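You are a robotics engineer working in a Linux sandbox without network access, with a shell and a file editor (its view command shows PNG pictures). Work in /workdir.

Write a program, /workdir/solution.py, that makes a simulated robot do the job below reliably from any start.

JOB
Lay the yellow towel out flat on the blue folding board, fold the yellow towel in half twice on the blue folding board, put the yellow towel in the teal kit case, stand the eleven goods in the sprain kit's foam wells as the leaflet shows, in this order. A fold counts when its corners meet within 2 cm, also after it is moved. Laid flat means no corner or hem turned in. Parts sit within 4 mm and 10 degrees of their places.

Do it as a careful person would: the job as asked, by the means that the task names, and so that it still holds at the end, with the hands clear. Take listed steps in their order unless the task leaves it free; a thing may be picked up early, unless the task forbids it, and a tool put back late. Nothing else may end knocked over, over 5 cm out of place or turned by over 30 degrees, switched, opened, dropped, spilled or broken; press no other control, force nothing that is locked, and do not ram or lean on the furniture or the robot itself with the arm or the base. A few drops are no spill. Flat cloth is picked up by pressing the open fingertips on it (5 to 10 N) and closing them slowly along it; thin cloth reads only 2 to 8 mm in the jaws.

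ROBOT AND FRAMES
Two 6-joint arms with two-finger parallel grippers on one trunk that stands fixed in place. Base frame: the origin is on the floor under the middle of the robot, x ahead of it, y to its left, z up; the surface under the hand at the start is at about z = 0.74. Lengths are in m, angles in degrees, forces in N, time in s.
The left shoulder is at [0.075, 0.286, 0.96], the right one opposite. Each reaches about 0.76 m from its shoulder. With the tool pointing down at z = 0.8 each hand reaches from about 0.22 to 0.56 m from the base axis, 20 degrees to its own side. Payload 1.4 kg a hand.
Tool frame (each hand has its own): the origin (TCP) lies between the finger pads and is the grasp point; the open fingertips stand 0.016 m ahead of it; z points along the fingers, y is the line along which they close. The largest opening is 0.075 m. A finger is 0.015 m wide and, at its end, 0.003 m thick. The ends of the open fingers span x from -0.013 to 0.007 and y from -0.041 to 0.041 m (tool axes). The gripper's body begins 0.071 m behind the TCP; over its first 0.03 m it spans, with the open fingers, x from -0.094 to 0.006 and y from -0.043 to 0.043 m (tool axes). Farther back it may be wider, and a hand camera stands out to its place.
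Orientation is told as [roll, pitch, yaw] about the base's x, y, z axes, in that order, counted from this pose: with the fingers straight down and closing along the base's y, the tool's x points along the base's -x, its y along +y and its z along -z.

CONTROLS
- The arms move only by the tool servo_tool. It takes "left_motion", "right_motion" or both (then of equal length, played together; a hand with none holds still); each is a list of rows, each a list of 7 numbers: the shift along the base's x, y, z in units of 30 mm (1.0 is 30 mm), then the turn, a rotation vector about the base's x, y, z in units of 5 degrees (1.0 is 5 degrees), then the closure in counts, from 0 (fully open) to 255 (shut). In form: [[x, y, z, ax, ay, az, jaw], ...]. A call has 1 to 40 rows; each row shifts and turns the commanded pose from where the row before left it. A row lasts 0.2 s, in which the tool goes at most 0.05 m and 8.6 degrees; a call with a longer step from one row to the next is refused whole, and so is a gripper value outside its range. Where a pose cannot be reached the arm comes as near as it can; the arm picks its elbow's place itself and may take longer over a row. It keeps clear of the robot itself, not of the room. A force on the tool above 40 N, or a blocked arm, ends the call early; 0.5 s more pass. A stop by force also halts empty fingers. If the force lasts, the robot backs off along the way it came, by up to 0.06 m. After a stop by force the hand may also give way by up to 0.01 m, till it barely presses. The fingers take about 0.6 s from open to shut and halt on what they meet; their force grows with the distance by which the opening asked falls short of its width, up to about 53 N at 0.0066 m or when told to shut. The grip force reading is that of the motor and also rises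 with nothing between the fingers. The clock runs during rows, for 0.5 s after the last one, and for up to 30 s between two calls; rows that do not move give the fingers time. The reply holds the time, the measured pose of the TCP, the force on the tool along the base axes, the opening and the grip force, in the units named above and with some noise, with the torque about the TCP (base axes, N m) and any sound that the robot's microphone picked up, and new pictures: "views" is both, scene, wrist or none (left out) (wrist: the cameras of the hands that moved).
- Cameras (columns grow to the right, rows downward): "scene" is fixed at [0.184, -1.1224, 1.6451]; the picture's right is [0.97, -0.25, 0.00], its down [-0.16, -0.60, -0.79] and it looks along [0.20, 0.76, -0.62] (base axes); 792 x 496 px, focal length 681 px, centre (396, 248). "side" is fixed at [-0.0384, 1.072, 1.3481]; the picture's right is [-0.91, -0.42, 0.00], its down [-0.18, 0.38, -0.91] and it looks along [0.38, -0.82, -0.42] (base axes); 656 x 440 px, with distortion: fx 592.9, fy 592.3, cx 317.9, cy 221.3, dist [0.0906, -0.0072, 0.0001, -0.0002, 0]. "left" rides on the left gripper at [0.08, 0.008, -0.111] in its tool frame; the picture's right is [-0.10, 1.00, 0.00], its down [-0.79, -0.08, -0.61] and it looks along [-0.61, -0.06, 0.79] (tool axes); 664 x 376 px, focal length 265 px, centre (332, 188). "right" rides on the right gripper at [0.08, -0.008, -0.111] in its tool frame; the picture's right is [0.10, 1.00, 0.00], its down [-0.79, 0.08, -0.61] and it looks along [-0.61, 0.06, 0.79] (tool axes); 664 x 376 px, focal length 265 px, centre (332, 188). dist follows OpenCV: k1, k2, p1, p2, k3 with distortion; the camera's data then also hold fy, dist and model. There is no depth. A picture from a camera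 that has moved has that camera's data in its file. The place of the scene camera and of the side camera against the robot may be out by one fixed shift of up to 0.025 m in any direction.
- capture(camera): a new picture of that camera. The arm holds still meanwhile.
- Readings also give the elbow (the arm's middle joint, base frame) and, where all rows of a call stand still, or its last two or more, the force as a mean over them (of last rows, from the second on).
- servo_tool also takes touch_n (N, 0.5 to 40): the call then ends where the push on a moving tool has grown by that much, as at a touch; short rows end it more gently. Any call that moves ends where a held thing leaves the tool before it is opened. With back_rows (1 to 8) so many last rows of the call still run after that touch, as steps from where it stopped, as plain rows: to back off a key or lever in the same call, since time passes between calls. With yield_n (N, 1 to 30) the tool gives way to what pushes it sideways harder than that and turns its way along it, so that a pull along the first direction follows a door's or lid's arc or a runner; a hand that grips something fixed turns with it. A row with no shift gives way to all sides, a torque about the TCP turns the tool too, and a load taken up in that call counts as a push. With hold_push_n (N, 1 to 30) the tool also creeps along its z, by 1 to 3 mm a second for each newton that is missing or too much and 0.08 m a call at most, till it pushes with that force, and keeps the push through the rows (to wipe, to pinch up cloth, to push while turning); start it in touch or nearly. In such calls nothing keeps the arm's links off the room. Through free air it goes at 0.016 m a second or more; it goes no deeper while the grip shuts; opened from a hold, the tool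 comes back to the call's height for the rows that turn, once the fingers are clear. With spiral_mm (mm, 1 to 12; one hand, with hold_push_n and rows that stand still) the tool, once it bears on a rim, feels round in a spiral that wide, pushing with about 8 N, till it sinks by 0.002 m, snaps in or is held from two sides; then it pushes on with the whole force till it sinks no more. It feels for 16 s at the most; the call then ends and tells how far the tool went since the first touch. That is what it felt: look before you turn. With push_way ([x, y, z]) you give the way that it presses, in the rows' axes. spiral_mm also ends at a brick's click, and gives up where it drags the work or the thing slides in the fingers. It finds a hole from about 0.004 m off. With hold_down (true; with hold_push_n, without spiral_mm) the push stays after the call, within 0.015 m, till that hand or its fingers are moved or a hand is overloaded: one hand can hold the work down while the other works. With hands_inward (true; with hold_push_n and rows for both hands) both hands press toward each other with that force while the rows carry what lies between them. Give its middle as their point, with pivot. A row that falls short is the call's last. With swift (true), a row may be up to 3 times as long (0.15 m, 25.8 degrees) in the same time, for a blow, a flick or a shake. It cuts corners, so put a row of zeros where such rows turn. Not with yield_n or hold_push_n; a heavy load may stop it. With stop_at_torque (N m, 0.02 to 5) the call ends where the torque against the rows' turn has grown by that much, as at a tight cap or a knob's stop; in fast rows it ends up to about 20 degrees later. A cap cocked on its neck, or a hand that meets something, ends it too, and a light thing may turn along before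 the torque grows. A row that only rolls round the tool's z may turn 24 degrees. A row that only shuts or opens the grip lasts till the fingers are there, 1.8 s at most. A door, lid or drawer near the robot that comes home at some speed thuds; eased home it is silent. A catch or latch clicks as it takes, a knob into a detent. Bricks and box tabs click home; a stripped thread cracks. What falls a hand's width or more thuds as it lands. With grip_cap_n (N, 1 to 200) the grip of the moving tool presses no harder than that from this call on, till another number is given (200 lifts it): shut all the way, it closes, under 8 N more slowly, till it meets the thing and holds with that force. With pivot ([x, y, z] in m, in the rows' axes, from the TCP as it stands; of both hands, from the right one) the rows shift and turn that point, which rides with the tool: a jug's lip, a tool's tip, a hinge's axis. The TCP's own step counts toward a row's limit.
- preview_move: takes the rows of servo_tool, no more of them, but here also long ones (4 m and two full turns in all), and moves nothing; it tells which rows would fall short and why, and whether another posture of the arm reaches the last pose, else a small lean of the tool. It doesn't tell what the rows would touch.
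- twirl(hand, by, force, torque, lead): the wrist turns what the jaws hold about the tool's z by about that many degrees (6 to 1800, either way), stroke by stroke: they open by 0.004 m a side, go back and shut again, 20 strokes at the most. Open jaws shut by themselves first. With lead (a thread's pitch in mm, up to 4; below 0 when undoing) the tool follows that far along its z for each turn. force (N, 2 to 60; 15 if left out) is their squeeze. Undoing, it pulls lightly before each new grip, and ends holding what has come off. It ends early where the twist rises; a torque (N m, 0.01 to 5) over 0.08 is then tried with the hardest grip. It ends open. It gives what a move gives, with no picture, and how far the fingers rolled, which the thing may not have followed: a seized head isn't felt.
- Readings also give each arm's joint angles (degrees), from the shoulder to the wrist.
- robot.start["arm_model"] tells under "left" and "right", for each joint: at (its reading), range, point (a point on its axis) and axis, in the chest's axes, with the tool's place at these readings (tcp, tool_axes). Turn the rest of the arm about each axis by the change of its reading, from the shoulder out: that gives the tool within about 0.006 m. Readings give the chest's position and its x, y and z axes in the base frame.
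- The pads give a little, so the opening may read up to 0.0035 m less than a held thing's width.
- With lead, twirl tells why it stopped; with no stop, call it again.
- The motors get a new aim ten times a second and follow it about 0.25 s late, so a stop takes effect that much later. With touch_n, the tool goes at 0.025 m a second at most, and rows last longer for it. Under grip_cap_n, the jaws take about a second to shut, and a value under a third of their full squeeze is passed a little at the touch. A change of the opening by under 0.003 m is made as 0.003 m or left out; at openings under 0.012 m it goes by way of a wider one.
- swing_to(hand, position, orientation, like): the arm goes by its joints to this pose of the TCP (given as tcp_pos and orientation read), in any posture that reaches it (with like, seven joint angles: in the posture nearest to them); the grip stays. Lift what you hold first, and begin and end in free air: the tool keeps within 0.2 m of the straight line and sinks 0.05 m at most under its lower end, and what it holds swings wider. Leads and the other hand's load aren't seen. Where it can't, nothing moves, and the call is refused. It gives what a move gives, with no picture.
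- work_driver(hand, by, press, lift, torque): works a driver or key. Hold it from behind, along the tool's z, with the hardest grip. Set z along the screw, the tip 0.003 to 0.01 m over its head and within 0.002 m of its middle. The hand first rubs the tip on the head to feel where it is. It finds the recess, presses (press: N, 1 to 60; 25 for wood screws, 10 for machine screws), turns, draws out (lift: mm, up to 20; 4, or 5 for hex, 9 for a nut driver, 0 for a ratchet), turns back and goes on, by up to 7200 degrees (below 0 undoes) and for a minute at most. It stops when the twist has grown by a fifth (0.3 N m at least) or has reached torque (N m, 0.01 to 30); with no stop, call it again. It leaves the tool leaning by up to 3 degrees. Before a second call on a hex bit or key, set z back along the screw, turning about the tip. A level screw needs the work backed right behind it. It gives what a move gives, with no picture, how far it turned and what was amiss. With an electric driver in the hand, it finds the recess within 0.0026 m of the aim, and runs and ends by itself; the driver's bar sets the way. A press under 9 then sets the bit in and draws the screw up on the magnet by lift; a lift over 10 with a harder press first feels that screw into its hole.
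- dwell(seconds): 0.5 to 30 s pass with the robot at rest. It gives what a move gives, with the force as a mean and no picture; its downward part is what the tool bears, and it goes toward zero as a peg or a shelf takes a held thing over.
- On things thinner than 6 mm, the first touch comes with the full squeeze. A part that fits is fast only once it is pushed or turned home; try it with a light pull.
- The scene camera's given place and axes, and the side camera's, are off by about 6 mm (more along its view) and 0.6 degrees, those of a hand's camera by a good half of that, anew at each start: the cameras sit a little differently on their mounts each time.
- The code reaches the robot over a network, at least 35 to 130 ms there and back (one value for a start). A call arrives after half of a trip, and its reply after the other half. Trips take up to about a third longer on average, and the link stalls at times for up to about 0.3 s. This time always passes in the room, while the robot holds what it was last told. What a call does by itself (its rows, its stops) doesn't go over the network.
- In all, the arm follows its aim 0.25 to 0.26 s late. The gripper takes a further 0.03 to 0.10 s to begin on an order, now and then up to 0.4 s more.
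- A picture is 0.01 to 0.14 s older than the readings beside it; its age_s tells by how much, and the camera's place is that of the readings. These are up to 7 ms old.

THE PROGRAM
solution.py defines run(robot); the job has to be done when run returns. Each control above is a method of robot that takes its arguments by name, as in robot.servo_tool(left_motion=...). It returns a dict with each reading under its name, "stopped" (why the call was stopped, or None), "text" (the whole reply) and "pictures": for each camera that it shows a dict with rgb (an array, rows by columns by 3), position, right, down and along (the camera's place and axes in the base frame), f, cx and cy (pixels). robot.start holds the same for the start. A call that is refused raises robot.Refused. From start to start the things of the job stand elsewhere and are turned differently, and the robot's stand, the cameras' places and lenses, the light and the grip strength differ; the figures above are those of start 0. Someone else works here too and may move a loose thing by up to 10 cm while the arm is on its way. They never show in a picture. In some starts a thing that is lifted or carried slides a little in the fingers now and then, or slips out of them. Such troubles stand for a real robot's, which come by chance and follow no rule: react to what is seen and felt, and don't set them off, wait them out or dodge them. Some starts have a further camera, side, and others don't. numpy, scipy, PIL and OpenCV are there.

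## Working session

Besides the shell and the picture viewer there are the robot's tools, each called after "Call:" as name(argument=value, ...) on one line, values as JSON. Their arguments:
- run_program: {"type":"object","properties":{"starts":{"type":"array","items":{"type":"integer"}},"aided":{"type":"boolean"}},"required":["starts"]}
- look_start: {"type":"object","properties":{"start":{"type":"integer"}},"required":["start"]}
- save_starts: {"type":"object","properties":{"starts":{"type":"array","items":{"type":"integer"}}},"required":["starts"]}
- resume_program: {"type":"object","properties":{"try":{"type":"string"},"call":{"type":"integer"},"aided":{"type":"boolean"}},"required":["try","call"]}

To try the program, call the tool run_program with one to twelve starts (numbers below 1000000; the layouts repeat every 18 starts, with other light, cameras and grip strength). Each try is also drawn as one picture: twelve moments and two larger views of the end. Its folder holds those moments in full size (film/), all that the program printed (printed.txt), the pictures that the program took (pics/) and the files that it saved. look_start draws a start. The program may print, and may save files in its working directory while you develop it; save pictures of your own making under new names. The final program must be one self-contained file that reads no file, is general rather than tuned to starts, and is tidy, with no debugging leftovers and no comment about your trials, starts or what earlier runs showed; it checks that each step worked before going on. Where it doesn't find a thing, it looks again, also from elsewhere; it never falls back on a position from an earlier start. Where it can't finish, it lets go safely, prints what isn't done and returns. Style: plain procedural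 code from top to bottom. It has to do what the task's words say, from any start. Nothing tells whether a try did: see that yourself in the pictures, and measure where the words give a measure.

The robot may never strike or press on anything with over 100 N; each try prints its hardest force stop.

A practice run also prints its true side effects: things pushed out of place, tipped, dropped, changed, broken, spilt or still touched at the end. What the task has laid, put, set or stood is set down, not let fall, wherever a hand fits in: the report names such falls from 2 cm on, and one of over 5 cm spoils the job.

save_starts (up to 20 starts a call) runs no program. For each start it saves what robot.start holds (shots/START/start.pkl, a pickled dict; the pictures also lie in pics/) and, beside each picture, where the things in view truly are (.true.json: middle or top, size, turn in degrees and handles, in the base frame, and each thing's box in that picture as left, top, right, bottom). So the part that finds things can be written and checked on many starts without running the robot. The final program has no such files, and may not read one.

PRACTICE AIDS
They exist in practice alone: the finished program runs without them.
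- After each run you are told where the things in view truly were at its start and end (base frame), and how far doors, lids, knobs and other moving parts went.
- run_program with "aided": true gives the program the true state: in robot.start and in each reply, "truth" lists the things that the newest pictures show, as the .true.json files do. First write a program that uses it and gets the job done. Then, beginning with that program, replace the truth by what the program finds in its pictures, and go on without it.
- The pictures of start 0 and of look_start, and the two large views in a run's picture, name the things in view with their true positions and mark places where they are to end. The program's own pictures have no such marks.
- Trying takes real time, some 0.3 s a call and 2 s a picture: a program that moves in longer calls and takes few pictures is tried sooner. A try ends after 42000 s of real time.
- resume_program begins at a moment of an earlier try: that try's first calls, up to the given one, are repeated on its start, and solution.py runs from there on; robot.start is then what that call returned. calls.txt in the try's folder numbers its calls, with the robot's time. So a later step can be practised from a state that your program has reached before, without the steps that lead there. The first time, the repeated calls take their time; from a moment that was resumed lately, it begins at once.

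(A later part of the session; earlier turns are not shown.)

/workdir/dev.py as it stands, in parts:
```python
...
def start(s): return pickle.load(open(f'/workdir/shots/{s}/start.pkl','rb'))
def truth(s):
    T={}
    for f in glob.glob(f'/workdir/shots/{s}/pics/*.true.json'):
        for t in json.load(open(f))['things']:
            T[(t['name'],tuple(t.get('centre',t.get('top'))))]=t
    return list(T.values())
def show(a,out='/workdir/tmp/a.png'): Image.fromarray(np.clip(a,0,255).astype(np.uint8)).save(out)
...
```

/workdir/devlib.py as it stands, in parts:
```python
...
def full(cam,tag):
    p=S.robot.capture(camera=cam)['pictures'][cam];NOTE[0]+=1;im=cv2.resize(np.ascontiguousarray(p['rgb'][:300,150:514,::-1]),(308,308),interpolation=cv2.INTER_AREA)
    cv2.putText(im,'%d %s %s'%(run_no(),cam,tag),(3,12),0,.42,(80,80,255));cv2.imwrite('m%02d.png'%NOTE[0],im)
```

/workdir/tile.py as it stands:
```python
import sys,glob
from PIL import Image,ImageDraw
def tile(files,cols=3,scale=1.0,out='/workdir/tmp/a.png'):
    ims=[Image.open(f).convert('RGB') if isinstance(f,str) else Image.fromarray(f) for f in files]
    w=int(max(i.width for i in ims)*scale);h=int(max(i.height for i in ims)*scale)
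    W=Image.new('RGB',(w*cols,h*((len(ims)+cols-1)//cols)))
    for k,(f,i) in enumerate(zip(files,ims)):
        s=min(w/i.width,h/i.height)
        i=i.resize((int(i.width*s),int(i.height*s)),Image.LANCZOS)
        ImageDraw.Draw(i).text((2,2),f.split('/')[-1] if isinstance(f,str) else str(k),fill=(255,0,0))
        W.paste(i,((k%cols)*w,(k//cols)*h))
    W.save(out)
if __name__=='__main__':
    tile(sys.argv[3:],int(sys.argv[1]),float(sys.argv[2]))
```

```bash
cd /workdir && cat solution.py lib.py devlib.py towdev.py offline.py harness.py dev.py fake.py tmp/dry.py tb.py maps.py calls.py
```

```text
import sys,os;sys.path.insert(0,'/workdir')
for f in ('lib','devlib','towdev'): exec(open('/workdir/%s.py'%f).read())
def run(robot):
    robot=Rec(robot);set_up(robot);begin_calibration(robot.start['pictures'])
    try:
        while True:
            pack_towel();P('DONE')
            if time.time()-robot.t0>LIMIT[0]-25*60 or '/tmp/' in os.getcwd(): break
    except Exception: P(traceback.format_exc()[-500:])
import glob
SRC=''.join(open(f).read() for f in sorted(glob.glob('/workdir/src/[a-y]_*.py')))
open('/workdir/tmp/all.py','w').write(SRC)
exec(compile(SRC,'/workdir/tmp/all.py','exec'))
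import os,sys
if '/runs/' not in os.getcwd() and os.path.exists('/workdir/tmp/a.png'): os.remove('/workdir/tmp/a.png')
import sys,os,pickle,traceback
from harness import *
np.set_printoptions(precision=3,suppress=True,linewidth=220)
F=open('dev.txt','w') if '/runs/' in os.getcwd() else sys.stdout
def P(*a): print(*a,file=F,flush=True)
def start_no(): return int(os.getcwd().split('start')[-1].split('_')[0])
def true_towel():
    T=[t for t in (S.robot.truth or []) if 'towel' in t['name']]
    return T[0] if T else None
def map_image(shape,marks=(),T=None,title=''):
    g=level_grid(from_frame(S.x[CASE],BAY_MIDDLE) if 'bay' in title else S.x[BOARD],.23,.0015)[::-1,::-1];im=np.zeros(g.shape[:2]+(3,),np.float32)
    for v in shape.views[::-1]:
        uv=project(v,at_height(g,BOARD_Z+.002));m=in_sight(v,uv);im[m]=sample(v.rgb,uv)[m]
    im=np.ascontiguousarray(im.astype(np.uint8));px=lambda p:tuple(np.round((g[0,0]-np.asarray(p)[:2])[::-1]/.0015).astype(int).tolist())
    for p,c in zip(shape.outline[::2],shape.clear[::2]): cv2.circle(im,px(p),0,(0,255,0) if c else (255,0,255))
    for p in marks: cv2.drawMarker(im,px(p),(255,255,255),0,9)
    if T:
        for k,p in enumerate(T['own_corners']): cv2.circle(im,px(p),4,(255,0,0));cv2.putText(im,'%d:%d'%(k,p[2]*1000-746),tuple(np.array(px(p))+5),0,.35,(255,255,255))
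    cv2.putText(im,title,(3,12),0,.42,(255,80,80));return im
NOTE=[0]
def note(tag,shape=None,marks=()):
    T=true_towel();NOTE[0]+=1
    P(tag,'call',S.robot.n,'t',S.reply['clock'],'real %d'%(time.time()-S.robot.t0),'open',[opening(h) for h in HANDS],'spread %.2f views %s clear %.2f'%(shape.spread,[int(v.located) for v in shape.views],shape.clear.mean()) if shape else '',T and (T['lies_open'],T['own_corners']))
    if shape is not None: cv2.imwrite('m%02d.png'%NOTE[0],map_image(shape,marks,T,'%d %s %s'%(start_no(),tag,T and T['lies_open']))[...,::-1])
def snapshot(path=None):
    d={k:v for k,v in S.__dict__.items() if k!='robot'};d['_truth']=S.robot.truth;d['_n']=S.robot.n
    d['reply']={k:v for k,v in d['reply'].items() if k not in('pictures','arm_model')}
    pickle.dump(d,open(path or 'snap%03d.pkl'%S.robot.n,'wb'));P('snapshot',S.robot.n)
def restore(robot,path):
    S.__dict__.clear();d=pickle.load(open('/workdir/runs/'+path,'rb'));S.robot=robot;robot.truth=d.pop('_truth');robot.n=d.pop('_n');S.__dict__.update(d)
def run_no(): return int(os.path.basename(os.getcwd()).split('_')[0])
def shot(cam,tag):
    p=S.robot.capture(camera=cam)['pictures'][cam];NOTE[0]+=1;im=np.ascontiguousarray(p['rgb'][...,::-1])
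    if cam in HANDS: im=im[68:,178:486]
    cv2.putText(im,'%d %s %s'%(run_no(),cam,tag),(3,12),0,.42,(80,80,255));cv2.imwrite('m%02d.png'%NOTE[0],im)
def corners_true(): return np.array(true_towel()['own_corners'])
def report(tag,hands):
    S.robot.capture(camera='scene')
    P('  ',tag,[(h,np.sort((norm(corners_true()-tip_of(h))*1000).round())[:2],opening(h)) for h in hands])
def gaps(tag,shape):
    C=corners_true();D=norm(C[:,None]-C)*1000
    r=cv2.minAreaRect(shape.outline.astype(np.float32))
    P('GAPS',tag,np.sort(D[np.triu_indices(4,1)]).round(),'xy',np.sort(norm((C[:,None]-C)[...,:2])[np.triu_indices(4,1)]*1000).round()[[1,5]],((C-[0,0,.746])*1000).round().astype(int).tolist(),'rect',np.round(r[1],4),'sides',sides_of(four_corners(shape)))
def resume(robot,snap,n=None):
    restore(robot,snap);take_readings(robot.start)
    if n: robot.n=n
    for h in HANDS:
        S.aim[h]=forward(h,S.q[h]);S.doubt[h][:,0,0]+=(2*DEG)**2;S.jaw[h]=OPEN if opening(h)>.07 else opening(h) if opening(h)>.012 else 0
def wide(cam,tag):
    p=S.robot.capture(camera=cam)['pictures'][cam];NOTE[0]+=1;im=np.ascontiguousarray(p['rgb'][...,::-1])
    im=im[100:300,232:432] if cam in HANDS else im
    im=cv2.resize(im,(308,308),interpolation=cv2.INTER_CUBIC)
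    cv2.putText(im,'%d %s %s'%(run_no(),cam,tag),(3,12),0,.42,(80,80,255));cv2.imwrite('m%02d.png'%NOTE[0],im)
def watch(cam,point,half,tag):
    v=make_view(cam,S.robot.capture(camera=cam)['pictures'][cam]);NOTE[0]+=1
    uv=project(v,np.asarray(point,float));r=max(half*v.f/norm(point-v.pose[0]),12)
    im=cv2.resize(cv2.getRectSubPix(v.rgb,(int(2*r),int(2*r)),tuple(uv.tolist())),(308,308),interpolation=cv2.INTER_CUBIC).clip(0,255).astype(np.uint8)[...,::-1].copy()
    cv2.putText(im,'%d %s %s'%(run_no(),cam,tag),(3,12),0,.42,(80,80,255));cv2.imwrite('m%02d.png'%NOTE[0],im)
def full(cam,tag):
    p=S.robot.capture(camera=cam)['pictures'][cam];NOTE[0]+=1;im=cv2.resize(np.ascontiguousarray(p['rgb'][:300,150:514,::-1]),(308,308),interpolation=cv2.INTER_AREA)
    cv2.putText(im,'%d %s %s'%(run_no(),cam,tag),(3,12),0,.42,(80,80,255));cv2.imwrite('m%02d.png'%NOTE[0],im)
# dev wrappers for the towel: log every survey / pinch / miss with the truth
LIMIT=[70*60]
def slim(v): return dict(camera=v.camera,rgb=v.rgb.astype(np.uint8),pose=v.pose,f=v.f,centre=v.centre,hidden=v.hidden>0,located=v.located,gain=(cv2.GaussianBlur(v.rgb,(0,0),.7)[100,300]+2)/v.shade[100,300])
def xygap():
    C=corners_true();D=norm((C[:,None]-C)[...,:2])*1000;return np.sort(D[np.triu_indices(4,1)]).round().astype(int)
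def CT(): return ((corners_true()-[0,0,.746])*1000).round().astype(int).tolist()
def wrapper(name):
    def deco(f):
        old=globals()[name];globals()[name]=lambda *a,**k:f(old,*a,**k)
    return deco
DEV=SimpleNamespace(stage=-1,n=0)
@wrapper('survey_towel')
def _(old,hand,points,layers=1,wanted=None):
    if wanted is None and time.time()-S.robot.t0>LIMIT[0]: raise Stuck('dev time')
    shape=old(hand,points,layers,wanted);T=true_towel();NOTE[0]+=1;tag=('tail' if hand=='right' else 'apex') if wanted else 'bay' if layers==4 and shape.outline[:,1].mean()<S.x[BOARD][1]-.2 else 'L%d'%layers
    r=cv2.minAreaRect(shape.outline.astype(np.float32))
    P('\n[%s m%d c%d t%d r%d sp%.2f/%s v%s]'%(tag,NOTE[0],S.robot.n,S.reply['clock'],(time.time()-S.robot.t0)/60,shape.spread,T['lies_open'],''.join(str(int(v.located)) for v in shape.views)),*((xygap()[[1,5]],CT(),np.round(r[1],3)) if layers>1 else ()))
    cv2.imwrite('m%02d.png'%NOTE[0],map_image(shape,[c.point for c in corners_of(shape) if c.clean],T,'%d.%d %s %s'%(start_no(),NOTE[0],tag,T['lies_open']))[...,::-1])
    if wanted is None:
        extra=[]
        if layers>1 and shape.spread<.6:
            c=four_corners(shape)[2].point
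            try: extra=[slim(look_at('left',at_height(patch(c-.025,.045),BOARD_Z+.015),BOARD_Z+.075,[]))]
            except Stuck: pass
        pickle.dump(dict(views=[slim(v) for v in shape.views],extra=extra,T=T,x=S.x,layers=layers,size=getattr(S,'size',None)),open('s%02d.pkl'%NOTE[0],'wb'));snapshot('snap%03d.pkl'%S.robot.n) if layers>1 or shape.spread>.94 else 0
    return shape
@wrapper('press_and_close')
def _(old,grips):
    old(grips);P('close',*['%s %.1f t%d'%(h[0],opening(h)*1000,np.arccos(-g.pose[1][2,2])/DEG) for h,g in grips.items()])
@wrapper('pinch')
def _(old,grips):
    old(grips);S.robot.capture(camera='scene');P('held',*['%s %.1f d%s'%(h[0],opening(h)*1000,np.sort((norm(corners_true()-tip_of(h))*1000).round().astype(int))[:2]) for h in grips])
@wrapper('give_up_grips')
def _(old):
    P('MISSED',sys.exc_info()[1],(S.reply['stopped'] or '')[:70],re.findall(r'out of reach[^\n]*',S.reply['text'])[:1],[opening(h) for h in HANDS]);old()
@wrapper('flip')
def _(old,grips,goals,layers,stagger):
    P('flip',layers,[(h[0],(g.corner*1000).round(),((g.spot-g.corner)*1000).round(),(goals[h].point*1000).round()) for h,g in grips.items()]);DEV.flip=goals;old(grips,goals,layers,stagger)
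@wrapper('let_go')
def _(old,hands,sweep=(0,0)):
    if DEV.__dict__.get('flip'):
        S.robot.capture(camera='scene');P('end',[(h[0],(tip_of(h)*1000).round(),(DEV.flip[h].point*1000).round()) for h in hands if h in DEV.flip],CT());DEV.flip=None
    old(hands,sweep)
import re
import sys;sys.path.insert(0,'/workdir')
exec(open('/workdir/lib.py').read())
from harness import *
import fake,glob
np.set_printoptions(precision=3,suppress=True,linewidth=220)
def first(run,s):
    with open(f'/workdir/runs/{run}_start{s}/log.pkl','rb') as f: return pickle.load(f)[2]
def boot(run,s):
    rb=SimpleNamespace(start=first(run,s));set_up(rb);begin_calibration(rb.start['pictures'])
def revive(d):
    v=SimpleNamespace(**d);v.rgb=v.rgb.astype(np.float32);v.hidden=v.hidden.astype(np.float32);v.shade=(cv2.GaussianBlur(v.rgb,(0,0),.7)+2)/v.gain.astype(np.float32);paint(v);return v
def load(run,s,m):
    d=pickle.load(open(f'/workdir/runs/{run}_start{s}/s%02d.pkl'%m,'rb'));S.x=d['x'];S.size=d['size']
    for h in HANDS: S.q[h]=joints_for(h,rest_pose(h))
    d['views']=[revive(v) for v in d['views']];d['extra']=[revive(v) for v in d['extra']];d['shape']=towel_shape(d['views'],d['layers']);return SimpleNamespace(**d)
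import pickle,time,json
class Rec:
    """dev only: logs calls"""
    def __init__(s,robot):
        s.r=robot;s.start=robot.start;s.Refused=robot.Refused;s.n=0;s.f=open('log.pkl','wb');pickle.dump(('start',{},robot.start),s.f);s.t0=time.time();s.truth=robot.start.get('truth')
    def __getattr__(s,name):
        def call(**kw):
            r=getattr(s.r,name)(**kw);s.n+=1
            q=dict(r);q['real']=time.time()-s.t0
            if r.get('truth'): s.truth=r['truth']
            pickle.dump((name,kw,q),s.f);s.f.flush()
            if r.get('stopped'): print('   call',s.n,'stopped:',r['stopped'])
            return r
        return call
def readlog(path):
    out=[]
    with open(path,'rb') as f:
        while True:
            try: out.append(pickle.load(f))
            except EOFError: return out
import pickle,json,glob,numpy as np,cv2
from PIL import Image
from tile import tile
np.set_printoptions(precision=4,suppress=True,linewidth=170)
def start(s): return pickle.load(open(f'/workdir/shots/{s}/start.pkl','rb'))
def truth(s):
    T={}
    for f in glob.glob(f'/workdir/shots/{s}/pics/*.true.json'):
        for t in json.load(open(f))['things']:
            T[(t['name'],tuple(t.get('centre',t.get('top'))))]=t
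    return list(T.values())
def show(a,out='/workdir/tmp/a.png'): Image.fromarray(np.clip(a,0,255).astype(np.uint8)).save(out)
COL=[(220,0,0),(0,150,0),(0,0,230),(200,130,0),(160,0,160),(0,160,160),(0,0,0),(120,120,120)]*3
def plot(series,w=380,h=260,title='',line=False,equal=False):
    P=np.vstack([np.c_[x,y] for x,y in series]);lo,hi=P.min(0),P.max(0);m=(hi-lo)*.06+1e-9;lo=lo-m;hi=hi+m
    if equal:
        sc=max((hi-lo)/[w,h]);c=(hi+lo)/2;lo=c-sc*np.array([w,h])/2;hi=c+sc*np.array([w,h])/2
    im=np.full((h,w,3),255,np.uint8);f=lambda x,y:(int((x-lo[0])/(hi[0]-lo[0])*w),int(h-(y-lo[1])/(hi[1]-lo[1])*h))
    for a in(0,1):
        st=10**np.floor(np.log10((hi[a]-lo[a])/2.5));st*=1 if (hi[a]-lo[a])/st<7 else 2 if (hi[a]-lo[a])/st<14 else 5
        for t in np.arange(np.ceil(lo[a]/st)*st,hi[a],st):
            p,q=(f(t,lo[1]),f(t,hi[1])) if a==0 else (f(lo[0],t),f(hi[0],t))
            cv2.line(im,p,q,(225,225,225) if abs(t)>1e-9 else (170,170,170),1);cv2.putText(im,'%.4g'%round(t,8),(p[0]+1,p[1]-2),0,.33,(0,0,0))
    for k,(x,y) in enumerate(series):
        pts=[f(a,b) for a,b in zip(x,y)]
        for p in pts: cv2.circle(im,p,2,COL[k],-1)
        if line: cv2.polylines(im,[np.array(pts)],False,COL[k])
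    cv2.putText(im,title,(40,12),0,.45,(0,0,0));cv2.rectangle(im,(0,0),(w-1,h-1),(0,0,0));return im
"""dev: kinematic stand-in for the robot to catch code errors; pictures are the start's"""
import sys;sys.path.insert(0,'/workdir')
import pickle,numpy as np
from scipy.spatial.transform import Rotation as Ro
THICK=[.003]
class Fake:
    Refused=RuntimeError
    def __init__(s,n): s.start=pickle.load(open(f'/workdir/shots/{n}/start.pkl','rb'));s.r=dict(s.start);s.r['stopped']=None
    def servo_tool(s,**kw):
        r=dict(s.r);r['pictures']={};r['text']=''
        for h in('left','right'):
            for row in kw.get(h+'_motion',[]):
                r[h+'_tcp_pos']=list(np.array(r[h+'_tcp_pos'])+np.array(row[:3])*.03)
                r[h+'_orientation']=list((Ro.from_rotvec(np.array(row[3:6])*5,degrees=True)*Ro.from_euler('xyz',r[h+'_orientation'],degrees=True)).as_euler('xyz',degrees=True))
                r[h+'_gripper_width']=max(THICK[0],.075*(1-row[6]/255))
        for h in('left','right'):
            if h+'_motion' in kw and 'hold_push_n' in kw: r[h+'_tcp_pos'][2]+=.02
        r['clock']+=.5+.2*len(kw.get('left_motion') or kw['right_motion']);s.r=r;return r
    def capture(s,camera): return {'pictures':{camera:s.start['pictures'][camera]},'stopped':None}
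import sys,os,numpy as np,cv2,time;sys.path.insert(0,'/workdir')
import fake
for s in map(int,sys.argv[1:]):
    os.makedirs(f'/workdir/tmp/runs/000_start{s}',exist_ok=True);os.chdir(f'/workdir/tmp/runs/000_start{s}')
    M={'__name__':'m'};exec(compile(open('/workdir/solution.py').read(),'solution.py','exec'),M);S=M['S'];G={'n':0};A=np.array;M['TOWEL_TIME']=700
    def look(cam):
        if cam=='scene': return
        if 'poly' not in G: G['poly']=S.x[:2]+.09*M['direction'](np.arange(7)*.9)
        v=M['SimpleNamespace'](camera=cam,f=S.lens[cam][0],centre=S.lens[cam][1],located=1,case_seen=1);tcp,ax=M['tool_pose'](cam);pl,tu=M['camera_mount'](cam,S.x);v.pose=(tcp+ax@pl,ax@tu)
        v.hidden=M['hand_outline'](cam,M['opening'](cam));uv=np.stack(np.meshgrid(np.arange(664)+.5,np.arange(376)+.5),-1);xy=M['on_level'](v,uv,.748)[...,:2]
        p=G['poly'];v.yellow=(M['cross'](np.roll(p,-1,0)-p,xy[...,None,:]-p)>0).all(-1);v.blue=v.teal=v.pale=~v.yellow;v.rgb=np.stack([v.yellow*200.]*3,-1);v.shade=v.rgb+1;return v
    M['look']=look;lay=M['lay_out']
    def lay_out(ends,hd,way,length,*a,**k):
        r=lay(ends,hd,way,length,*a,**k)
        if len(ends)==1: e=ends['left'];G['poly']=e+A([[0,0],[-.06,-.29],[0,-.35],[.06,-.29]])
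        elif way>1: r_,l=ends['right'],ends['left'];G['poly']=A([r_,r_+[.17,.17],l])
        else:
            G['n']+=1;r_=ends['right'];w,d=(.27,.3) if s%2 else (.3,.27);G['poly']=r_+[.031,-.017]+A([[-d,0],[0,0],[0,w],[-d,w]])
            if G['n']==1: p=G['poly'];G['poly']=A([p[0],p[1]-[.05,0],p[1]+[0,.05],p[2],p[3]])
        return r
    M['lay_out']=lay_out
    def wrapf(name,f):
        old=M[name]
        def new(sh):
            fake.THICK[0]=.014;r=old(sh);G['poly']=f(G['poly'].copy());return r
        M[name]=new
    def f1(p): p[[0,3]]=(p[[0,3]]+p[[1,2]])/2;return p
    def f2(p): p[[0,1]]=(p[[0,1]]+p[[3,2]])/2;return p
    def f3(p): return p-p.mean(0)+M['from_frame'](S.x[M['CASE']],M['BAY_MIDDLE'])
    wrapf('first_fold',f1);wrapf('second_fold',f2);wrapf('put_in_case',f3)
    M['true_towel']=lambda:{'own_corners':np.zeros((4,3)).tolist(),'lies_open':0}
    t0=time.time();M['run'](fake.Fake(s));t=open('dev.txt').read();print(s,round(S.reply['clock']),round(time.time()-t0),' '.join(l.split()[0] if l.startswith('[') else l[:90] if not l.startswith('close') else ''.join(l.split()[3::3]) for l in t.split('\n') if l.startswith(('[','MISSED','DONE','close'))),t[-500:] if 'Error' in t else '')
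import re,sys
for s in sys.argv[2:]:
    t=open(f'runs/{sys.argv[1]}_start{s}/dev.txt').read()
    t=re.sub(r'array|np\.float64|[\(\)\',]','',t);t=re.sub(r'(?<=\d)\.(?!\d)','',t);t=re.sub(r' +',' ',t);t=re.sub(r'snapshot \d+\n','',t)
    t=t.split('Traceback')[0].replace('out of reach approached as far as the arm can','OOR').replace('the arm would meet','meet').replace('MISSED the','MISS')
    L=[l.replace('\n',' | ')[:420] for l in t.split('\n\n')]
    print('==',s);print('\n'.join(L[:26]+['...']*(len(L)>30)+L[26:][-4:]))
import sys,glob,cv2,numpy as np,os
run=sys.argv[1];sc=float(sys.argv[2]);cols=int(sys.argv[3]);ims=[]
if os.path.exists('tmp/a.png'): os.remove('tmp/a.png')
for s in sys.argv[4:]:
    s,_,sel=s.partition(':')
    for f in sorted(glob.glob(f'runs/{run}_start{s}/m*.png' if run!='-' else f'runs/{s}_start*/m*.png'))[slice(*[int(x) if x else None for x in sel.split(':')]) if sel else slice(None)]:
        ims.append(cv2.resize(cv2.resize(cv2.imread(f),(308,308)),None,fx=sc,fy=sc,interpolation=cv2.INTER_AREA))
ims+=[ims[0]*0]*(-len(ims)%cols)
cv2.imwrite('tmp/a.png',np.vstack([np.hstack(ims[i:i+cols]) for i in range(0,len(ims),cols)]))
import sys;sys.path.insert(0,'/workdir')
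from harness import *
import numpy as np
np.set_printoptions(precision=3,suppress=True,linewidth=200)
L=readlog(f'runs/{sys.argv[1]}/log.pkl')
for i,(n,kw,r) in enumerate(L):
    if int(sys.argv[2])<=i<=int(sys.argv[3]):
        if 'clock' not in r: print(i,n,kw);continue
        hs=[h for h in('left','right') if h+'_motion' in kw or kw.get('hand')==h]
        print(i,'t%.1f'%r['clock'],*[f"{h[0]}{len(kw.get(h+'_motion',[]))} {np.array(r[h+'_tcp_pos'])} w{r[h+'_gripper_width']*1000:.1f} F{r[h+'_force']}" for h in hs],[k for k in kw if 'motion' not in k] or '',(r['stopped'] or '')[:60])
```

View /workdir/start0/pics/000_scene.png

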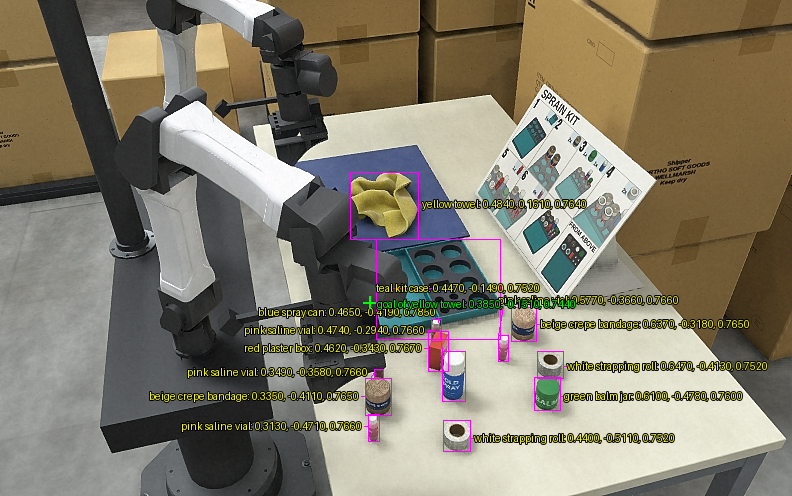

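```bash
cd /workdir && python3 -c "
from dev import *
for t in truth(0): print({k:v for k,v in t.items() if k!='box'})
import os;print(os.listdir('shots/0/pics'))
"; ls runs | tr '\n' ' '; du -sh runs; df -h . | tail -1
```

```text
{'name': 'yellow towel', 'centre': [0.484, 0.161, 0.764], 'corners': [[0.57, 0.229, 0.75], [0.454, 0.264, 0.762], [0.468, 0.025, 0.749], [0.509, 0.034, 0.759]], 'top_z': 0.798, 'own_corners': [[0.491, 0.249, 0.749], [0.431, 0.143, 0.748], [0.468, 0.025, 0.749], [0.57, 0.229, 0.75]], 'lies_open': 0.35}
{'name': 'blue folding board', 'top': [0.455, 0.2, 0.746], 'size': [0.416, 0.376], 'yaw': -90.0}
{'name': 'teal kit case', 'top': [0.385, -0.151, 0.744], 'size': [0.212, 0.204], 'yaw': -89.0}
{'name': 'teal kit case', 'centre': [0.447, -0.149, 0.752], 'size': [0.222, 0.338, 0.024], 'yaw': -89.0, 'tilt': 0, 'foot_top_z': [0.74, 0.764]}
{'name': 'beige crepe bandage', 'centre': [0.335, -0.411, 0.765], 'size': [0.042, 0.042, 0.05], 'yaw': -124.0, 'tilt': 0, 'foot_top_z': [0.74, 0.79]}
{'name': 'beige crepe bandage', 'centre': [0.637, -0.318, 0.765], 'size': [0.042, 0.042, 0.05], 'yaw': -33.0, 'tilt': 0, 'foot_top_z': [0.74, 0.79]}
{'name': 'blue spray can', 'centre': [0.465, -0.419, 0.785], 'size': [0.035, 0.035, 0.09], 'yaw': 43.0, 'tilt': 0, 'foot_top_z': [0.74, 0.83]}
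{'name': 'green balm jar', 'centre': [0.61, -0.478, 0.76], 'size': [0.039, 0.039, 0.041], 'yaw': 62.0, 'tilt': 0, 'foot_top_z': [0.74, 0.781]}
{'name': 'white strapping roll', 'centre': [0.647, -0.413, 0.752], 'size': [0.042, 0.042, 0.025], 'yaw': 93.0, 'tilt': 0, 'foot_top_z': [0.74, 0.765]}
{'name': 'white strapping roll', 'centre': [0.44, -0.511, 0.752], 'size': [0.042, 0.042, 0.025], 'yaw': 53.0, 'tilt': 0, 'foot_top_z': [0.74, 0.765]}
{'name': 'red plaster box', 'centre': [0.462, -0.343, 0.767], 'size': [0.022, 0.04, 0.055], 'yaw': -37.0, 'tilt': 0, 'foot_top_z': [0.74, 0.795]}
{'name': 'pink saline vial', 'centre': [0.474, -0.294, 0.766], 'size': [0.016, 0.016, 0.052], 'yaw': -7.0, 'tilt': 0, 'foot_top_z': [0.74, 0.792]}
{'name': 'pink saline vial', 'centre': [0.349, -0.358, 0.766], 'size': [0.016, 0.016, 0.052], 'yaw': -178.0, 'tilt': 0, 'foot_top_z': [0.74, 0.792]}
{'name': 'pink saline vial', 'centre': [0.577, -0.366, 0.766], 'size': [0.016, 0.016, 0.052], 'yaw': 151.0, 'tilt': 0, 'foot_top_z': [0.74, 0.792]}
{'name': 'pink saline vial', 'centre': [0.313, -0.471, 0.766], 'size': [0.016, 0.016, 0.052], 'yaw': 5.0, 'tilt': 0, 'foot_top_z': [0.74, 0.792]}
['000_scene.png', '000_left.json', '000_left.png', '000_side.true.json', '000_scene.json', '000_scene.true.json', '000_right.true.json', '000_right.png', '000_left.true.json', '000_side.json', '000_right.json', '000_side.png']
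002_start0 003_start0 003_start10 003_start3 003_start8 004_start0 004_start10 004_start3 004_start8 005_start0 005_start1 005_start10 005_start11 005_start2 005_start3 005_start4 005_start5 005_start6 005_start7 005_start8 005_start9 006_start4 007_start4 008_start4 009_start4 010_start0 010_start1 010_start10 010_start11 010_start2 010_start3 010_start4 010_start5 010_start6 010_start7 010_start8 010_start9 011_start10 012_start10 013_start10 014_start10 015_start10 016_start10 017_start10 018_start10 019_start10 020_start10 021_start10 021_start11 021_start12 021_start13 021_start14 021_start15 021_start16 021_start17 021_start2 021_start3 021_start6 021_start7 2.8G	runs
/dev/vda        252G  5.1G   77G   7% /
```

```bash
cd /workdir && cat > tmp/lay.py <<'E'
import sys;sys.path.insert(0,'/workdir')
from dev import *
ims=[]
C={'bandage':(200,160,110),'can':(0,60,220),'jar':(0,160,0),'roll':(120,120,120),'box':(220,0,0),'vial':(255,100,200)}
for s in range(18):
    im=np.full((300,330,3),255,np.uint8);k=380
    px=lambda p:(int((0.17-p[1])*k),int((0.86-p[0])*k))
    for r in(.3,.45,.6,.7): cv2.circle(im,px((.06,-.3)),int(r*k),(215,215,215))
    cv2.rectangle(im,px((.16,.17)),px((0,-.43)),(0,0,0))
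    n=0
    for t in truth(s):
        nm=t['name'].split()[-1]
        if nm in C:
            n+=1
            if nm=='box':
                a=np.radians(t['yaw']);R=np.array([[np.cos(a),-np.sin(a)],[np.sin(a),np.cos(a)]]);cv2.fillPoly(im,[np.array([px(t['centre'][:2]+R@(np.array(c)*t['size'][:2]/2)) for c in((1,1),(1,-1),(-1,-1),(-1,1))])],C[nm])
            else: cv2.circle(im,px(t['centre']),int(t['size'][0]/2*k+.5),C[nm],-1)
        elif nm in('case','board') and ('centre' in t or nm=='board'):
            c=np.array(t.get('centre',t.get('top')))[:2];a=np.radians(t['yaw']);R=np.array([[np.cos(a),-np.sin(a)],[np.sin(a),np.cos(a)]])
            cv2.polylines(im,[np.array([px(c+R@(np.array(e)*t['size'][:2]/2)) for e in((1,1),(1,-1),(-1,-1),(-1,1))])],True,(0,150,150))
    cv2.putText(im,'%d n%d'%(s,n),(3,12),0,.45,(0,0,0));cv2.rectangle(im,(0,0),(329,299),(0,0,0));ims.append(im)
show(np.vstack([np.hstack(ims[i:i+6]) for i in(0,6,12)]))
E
python3 tmp/lay.py
```

```text
(no output)
```

View /workdir/tmp/a.png

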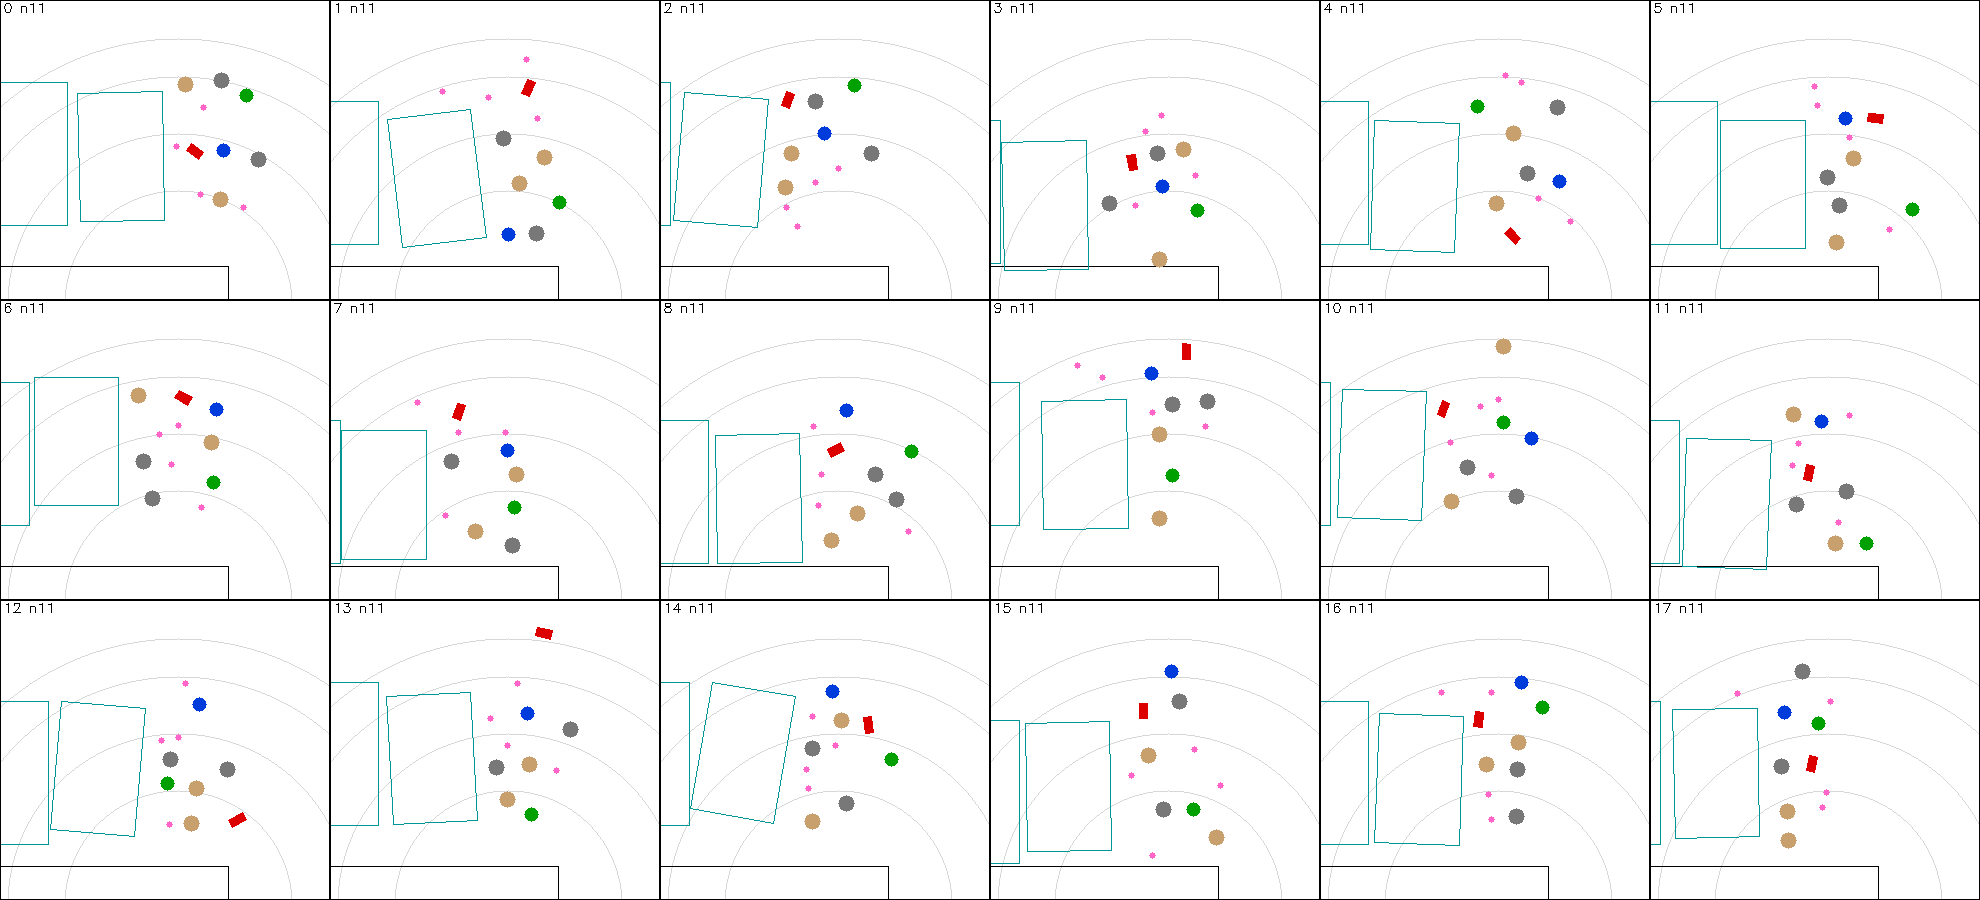

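```bash
cd /workdir && python3 -c "
from dev import *
show(np.vstack([np.hstack([start(s)['pictures']['right']['rgb'] for s in r]) for r in((0,4),(8,14))]))
m=start(0)['arm_model']['right'];print(m['range'],m['at'])
"
```

```text
[[-148.0, 173.0], [-88.0, 118.0], [0.0, 0.0], [2.0, 175.0], [-88.0, 88.0], [2.0, 178.0], [-118.0, 118.0]] [-42.24, 6.2, 0.0, 102.36, 72.55, 89.81, -41.25]
```

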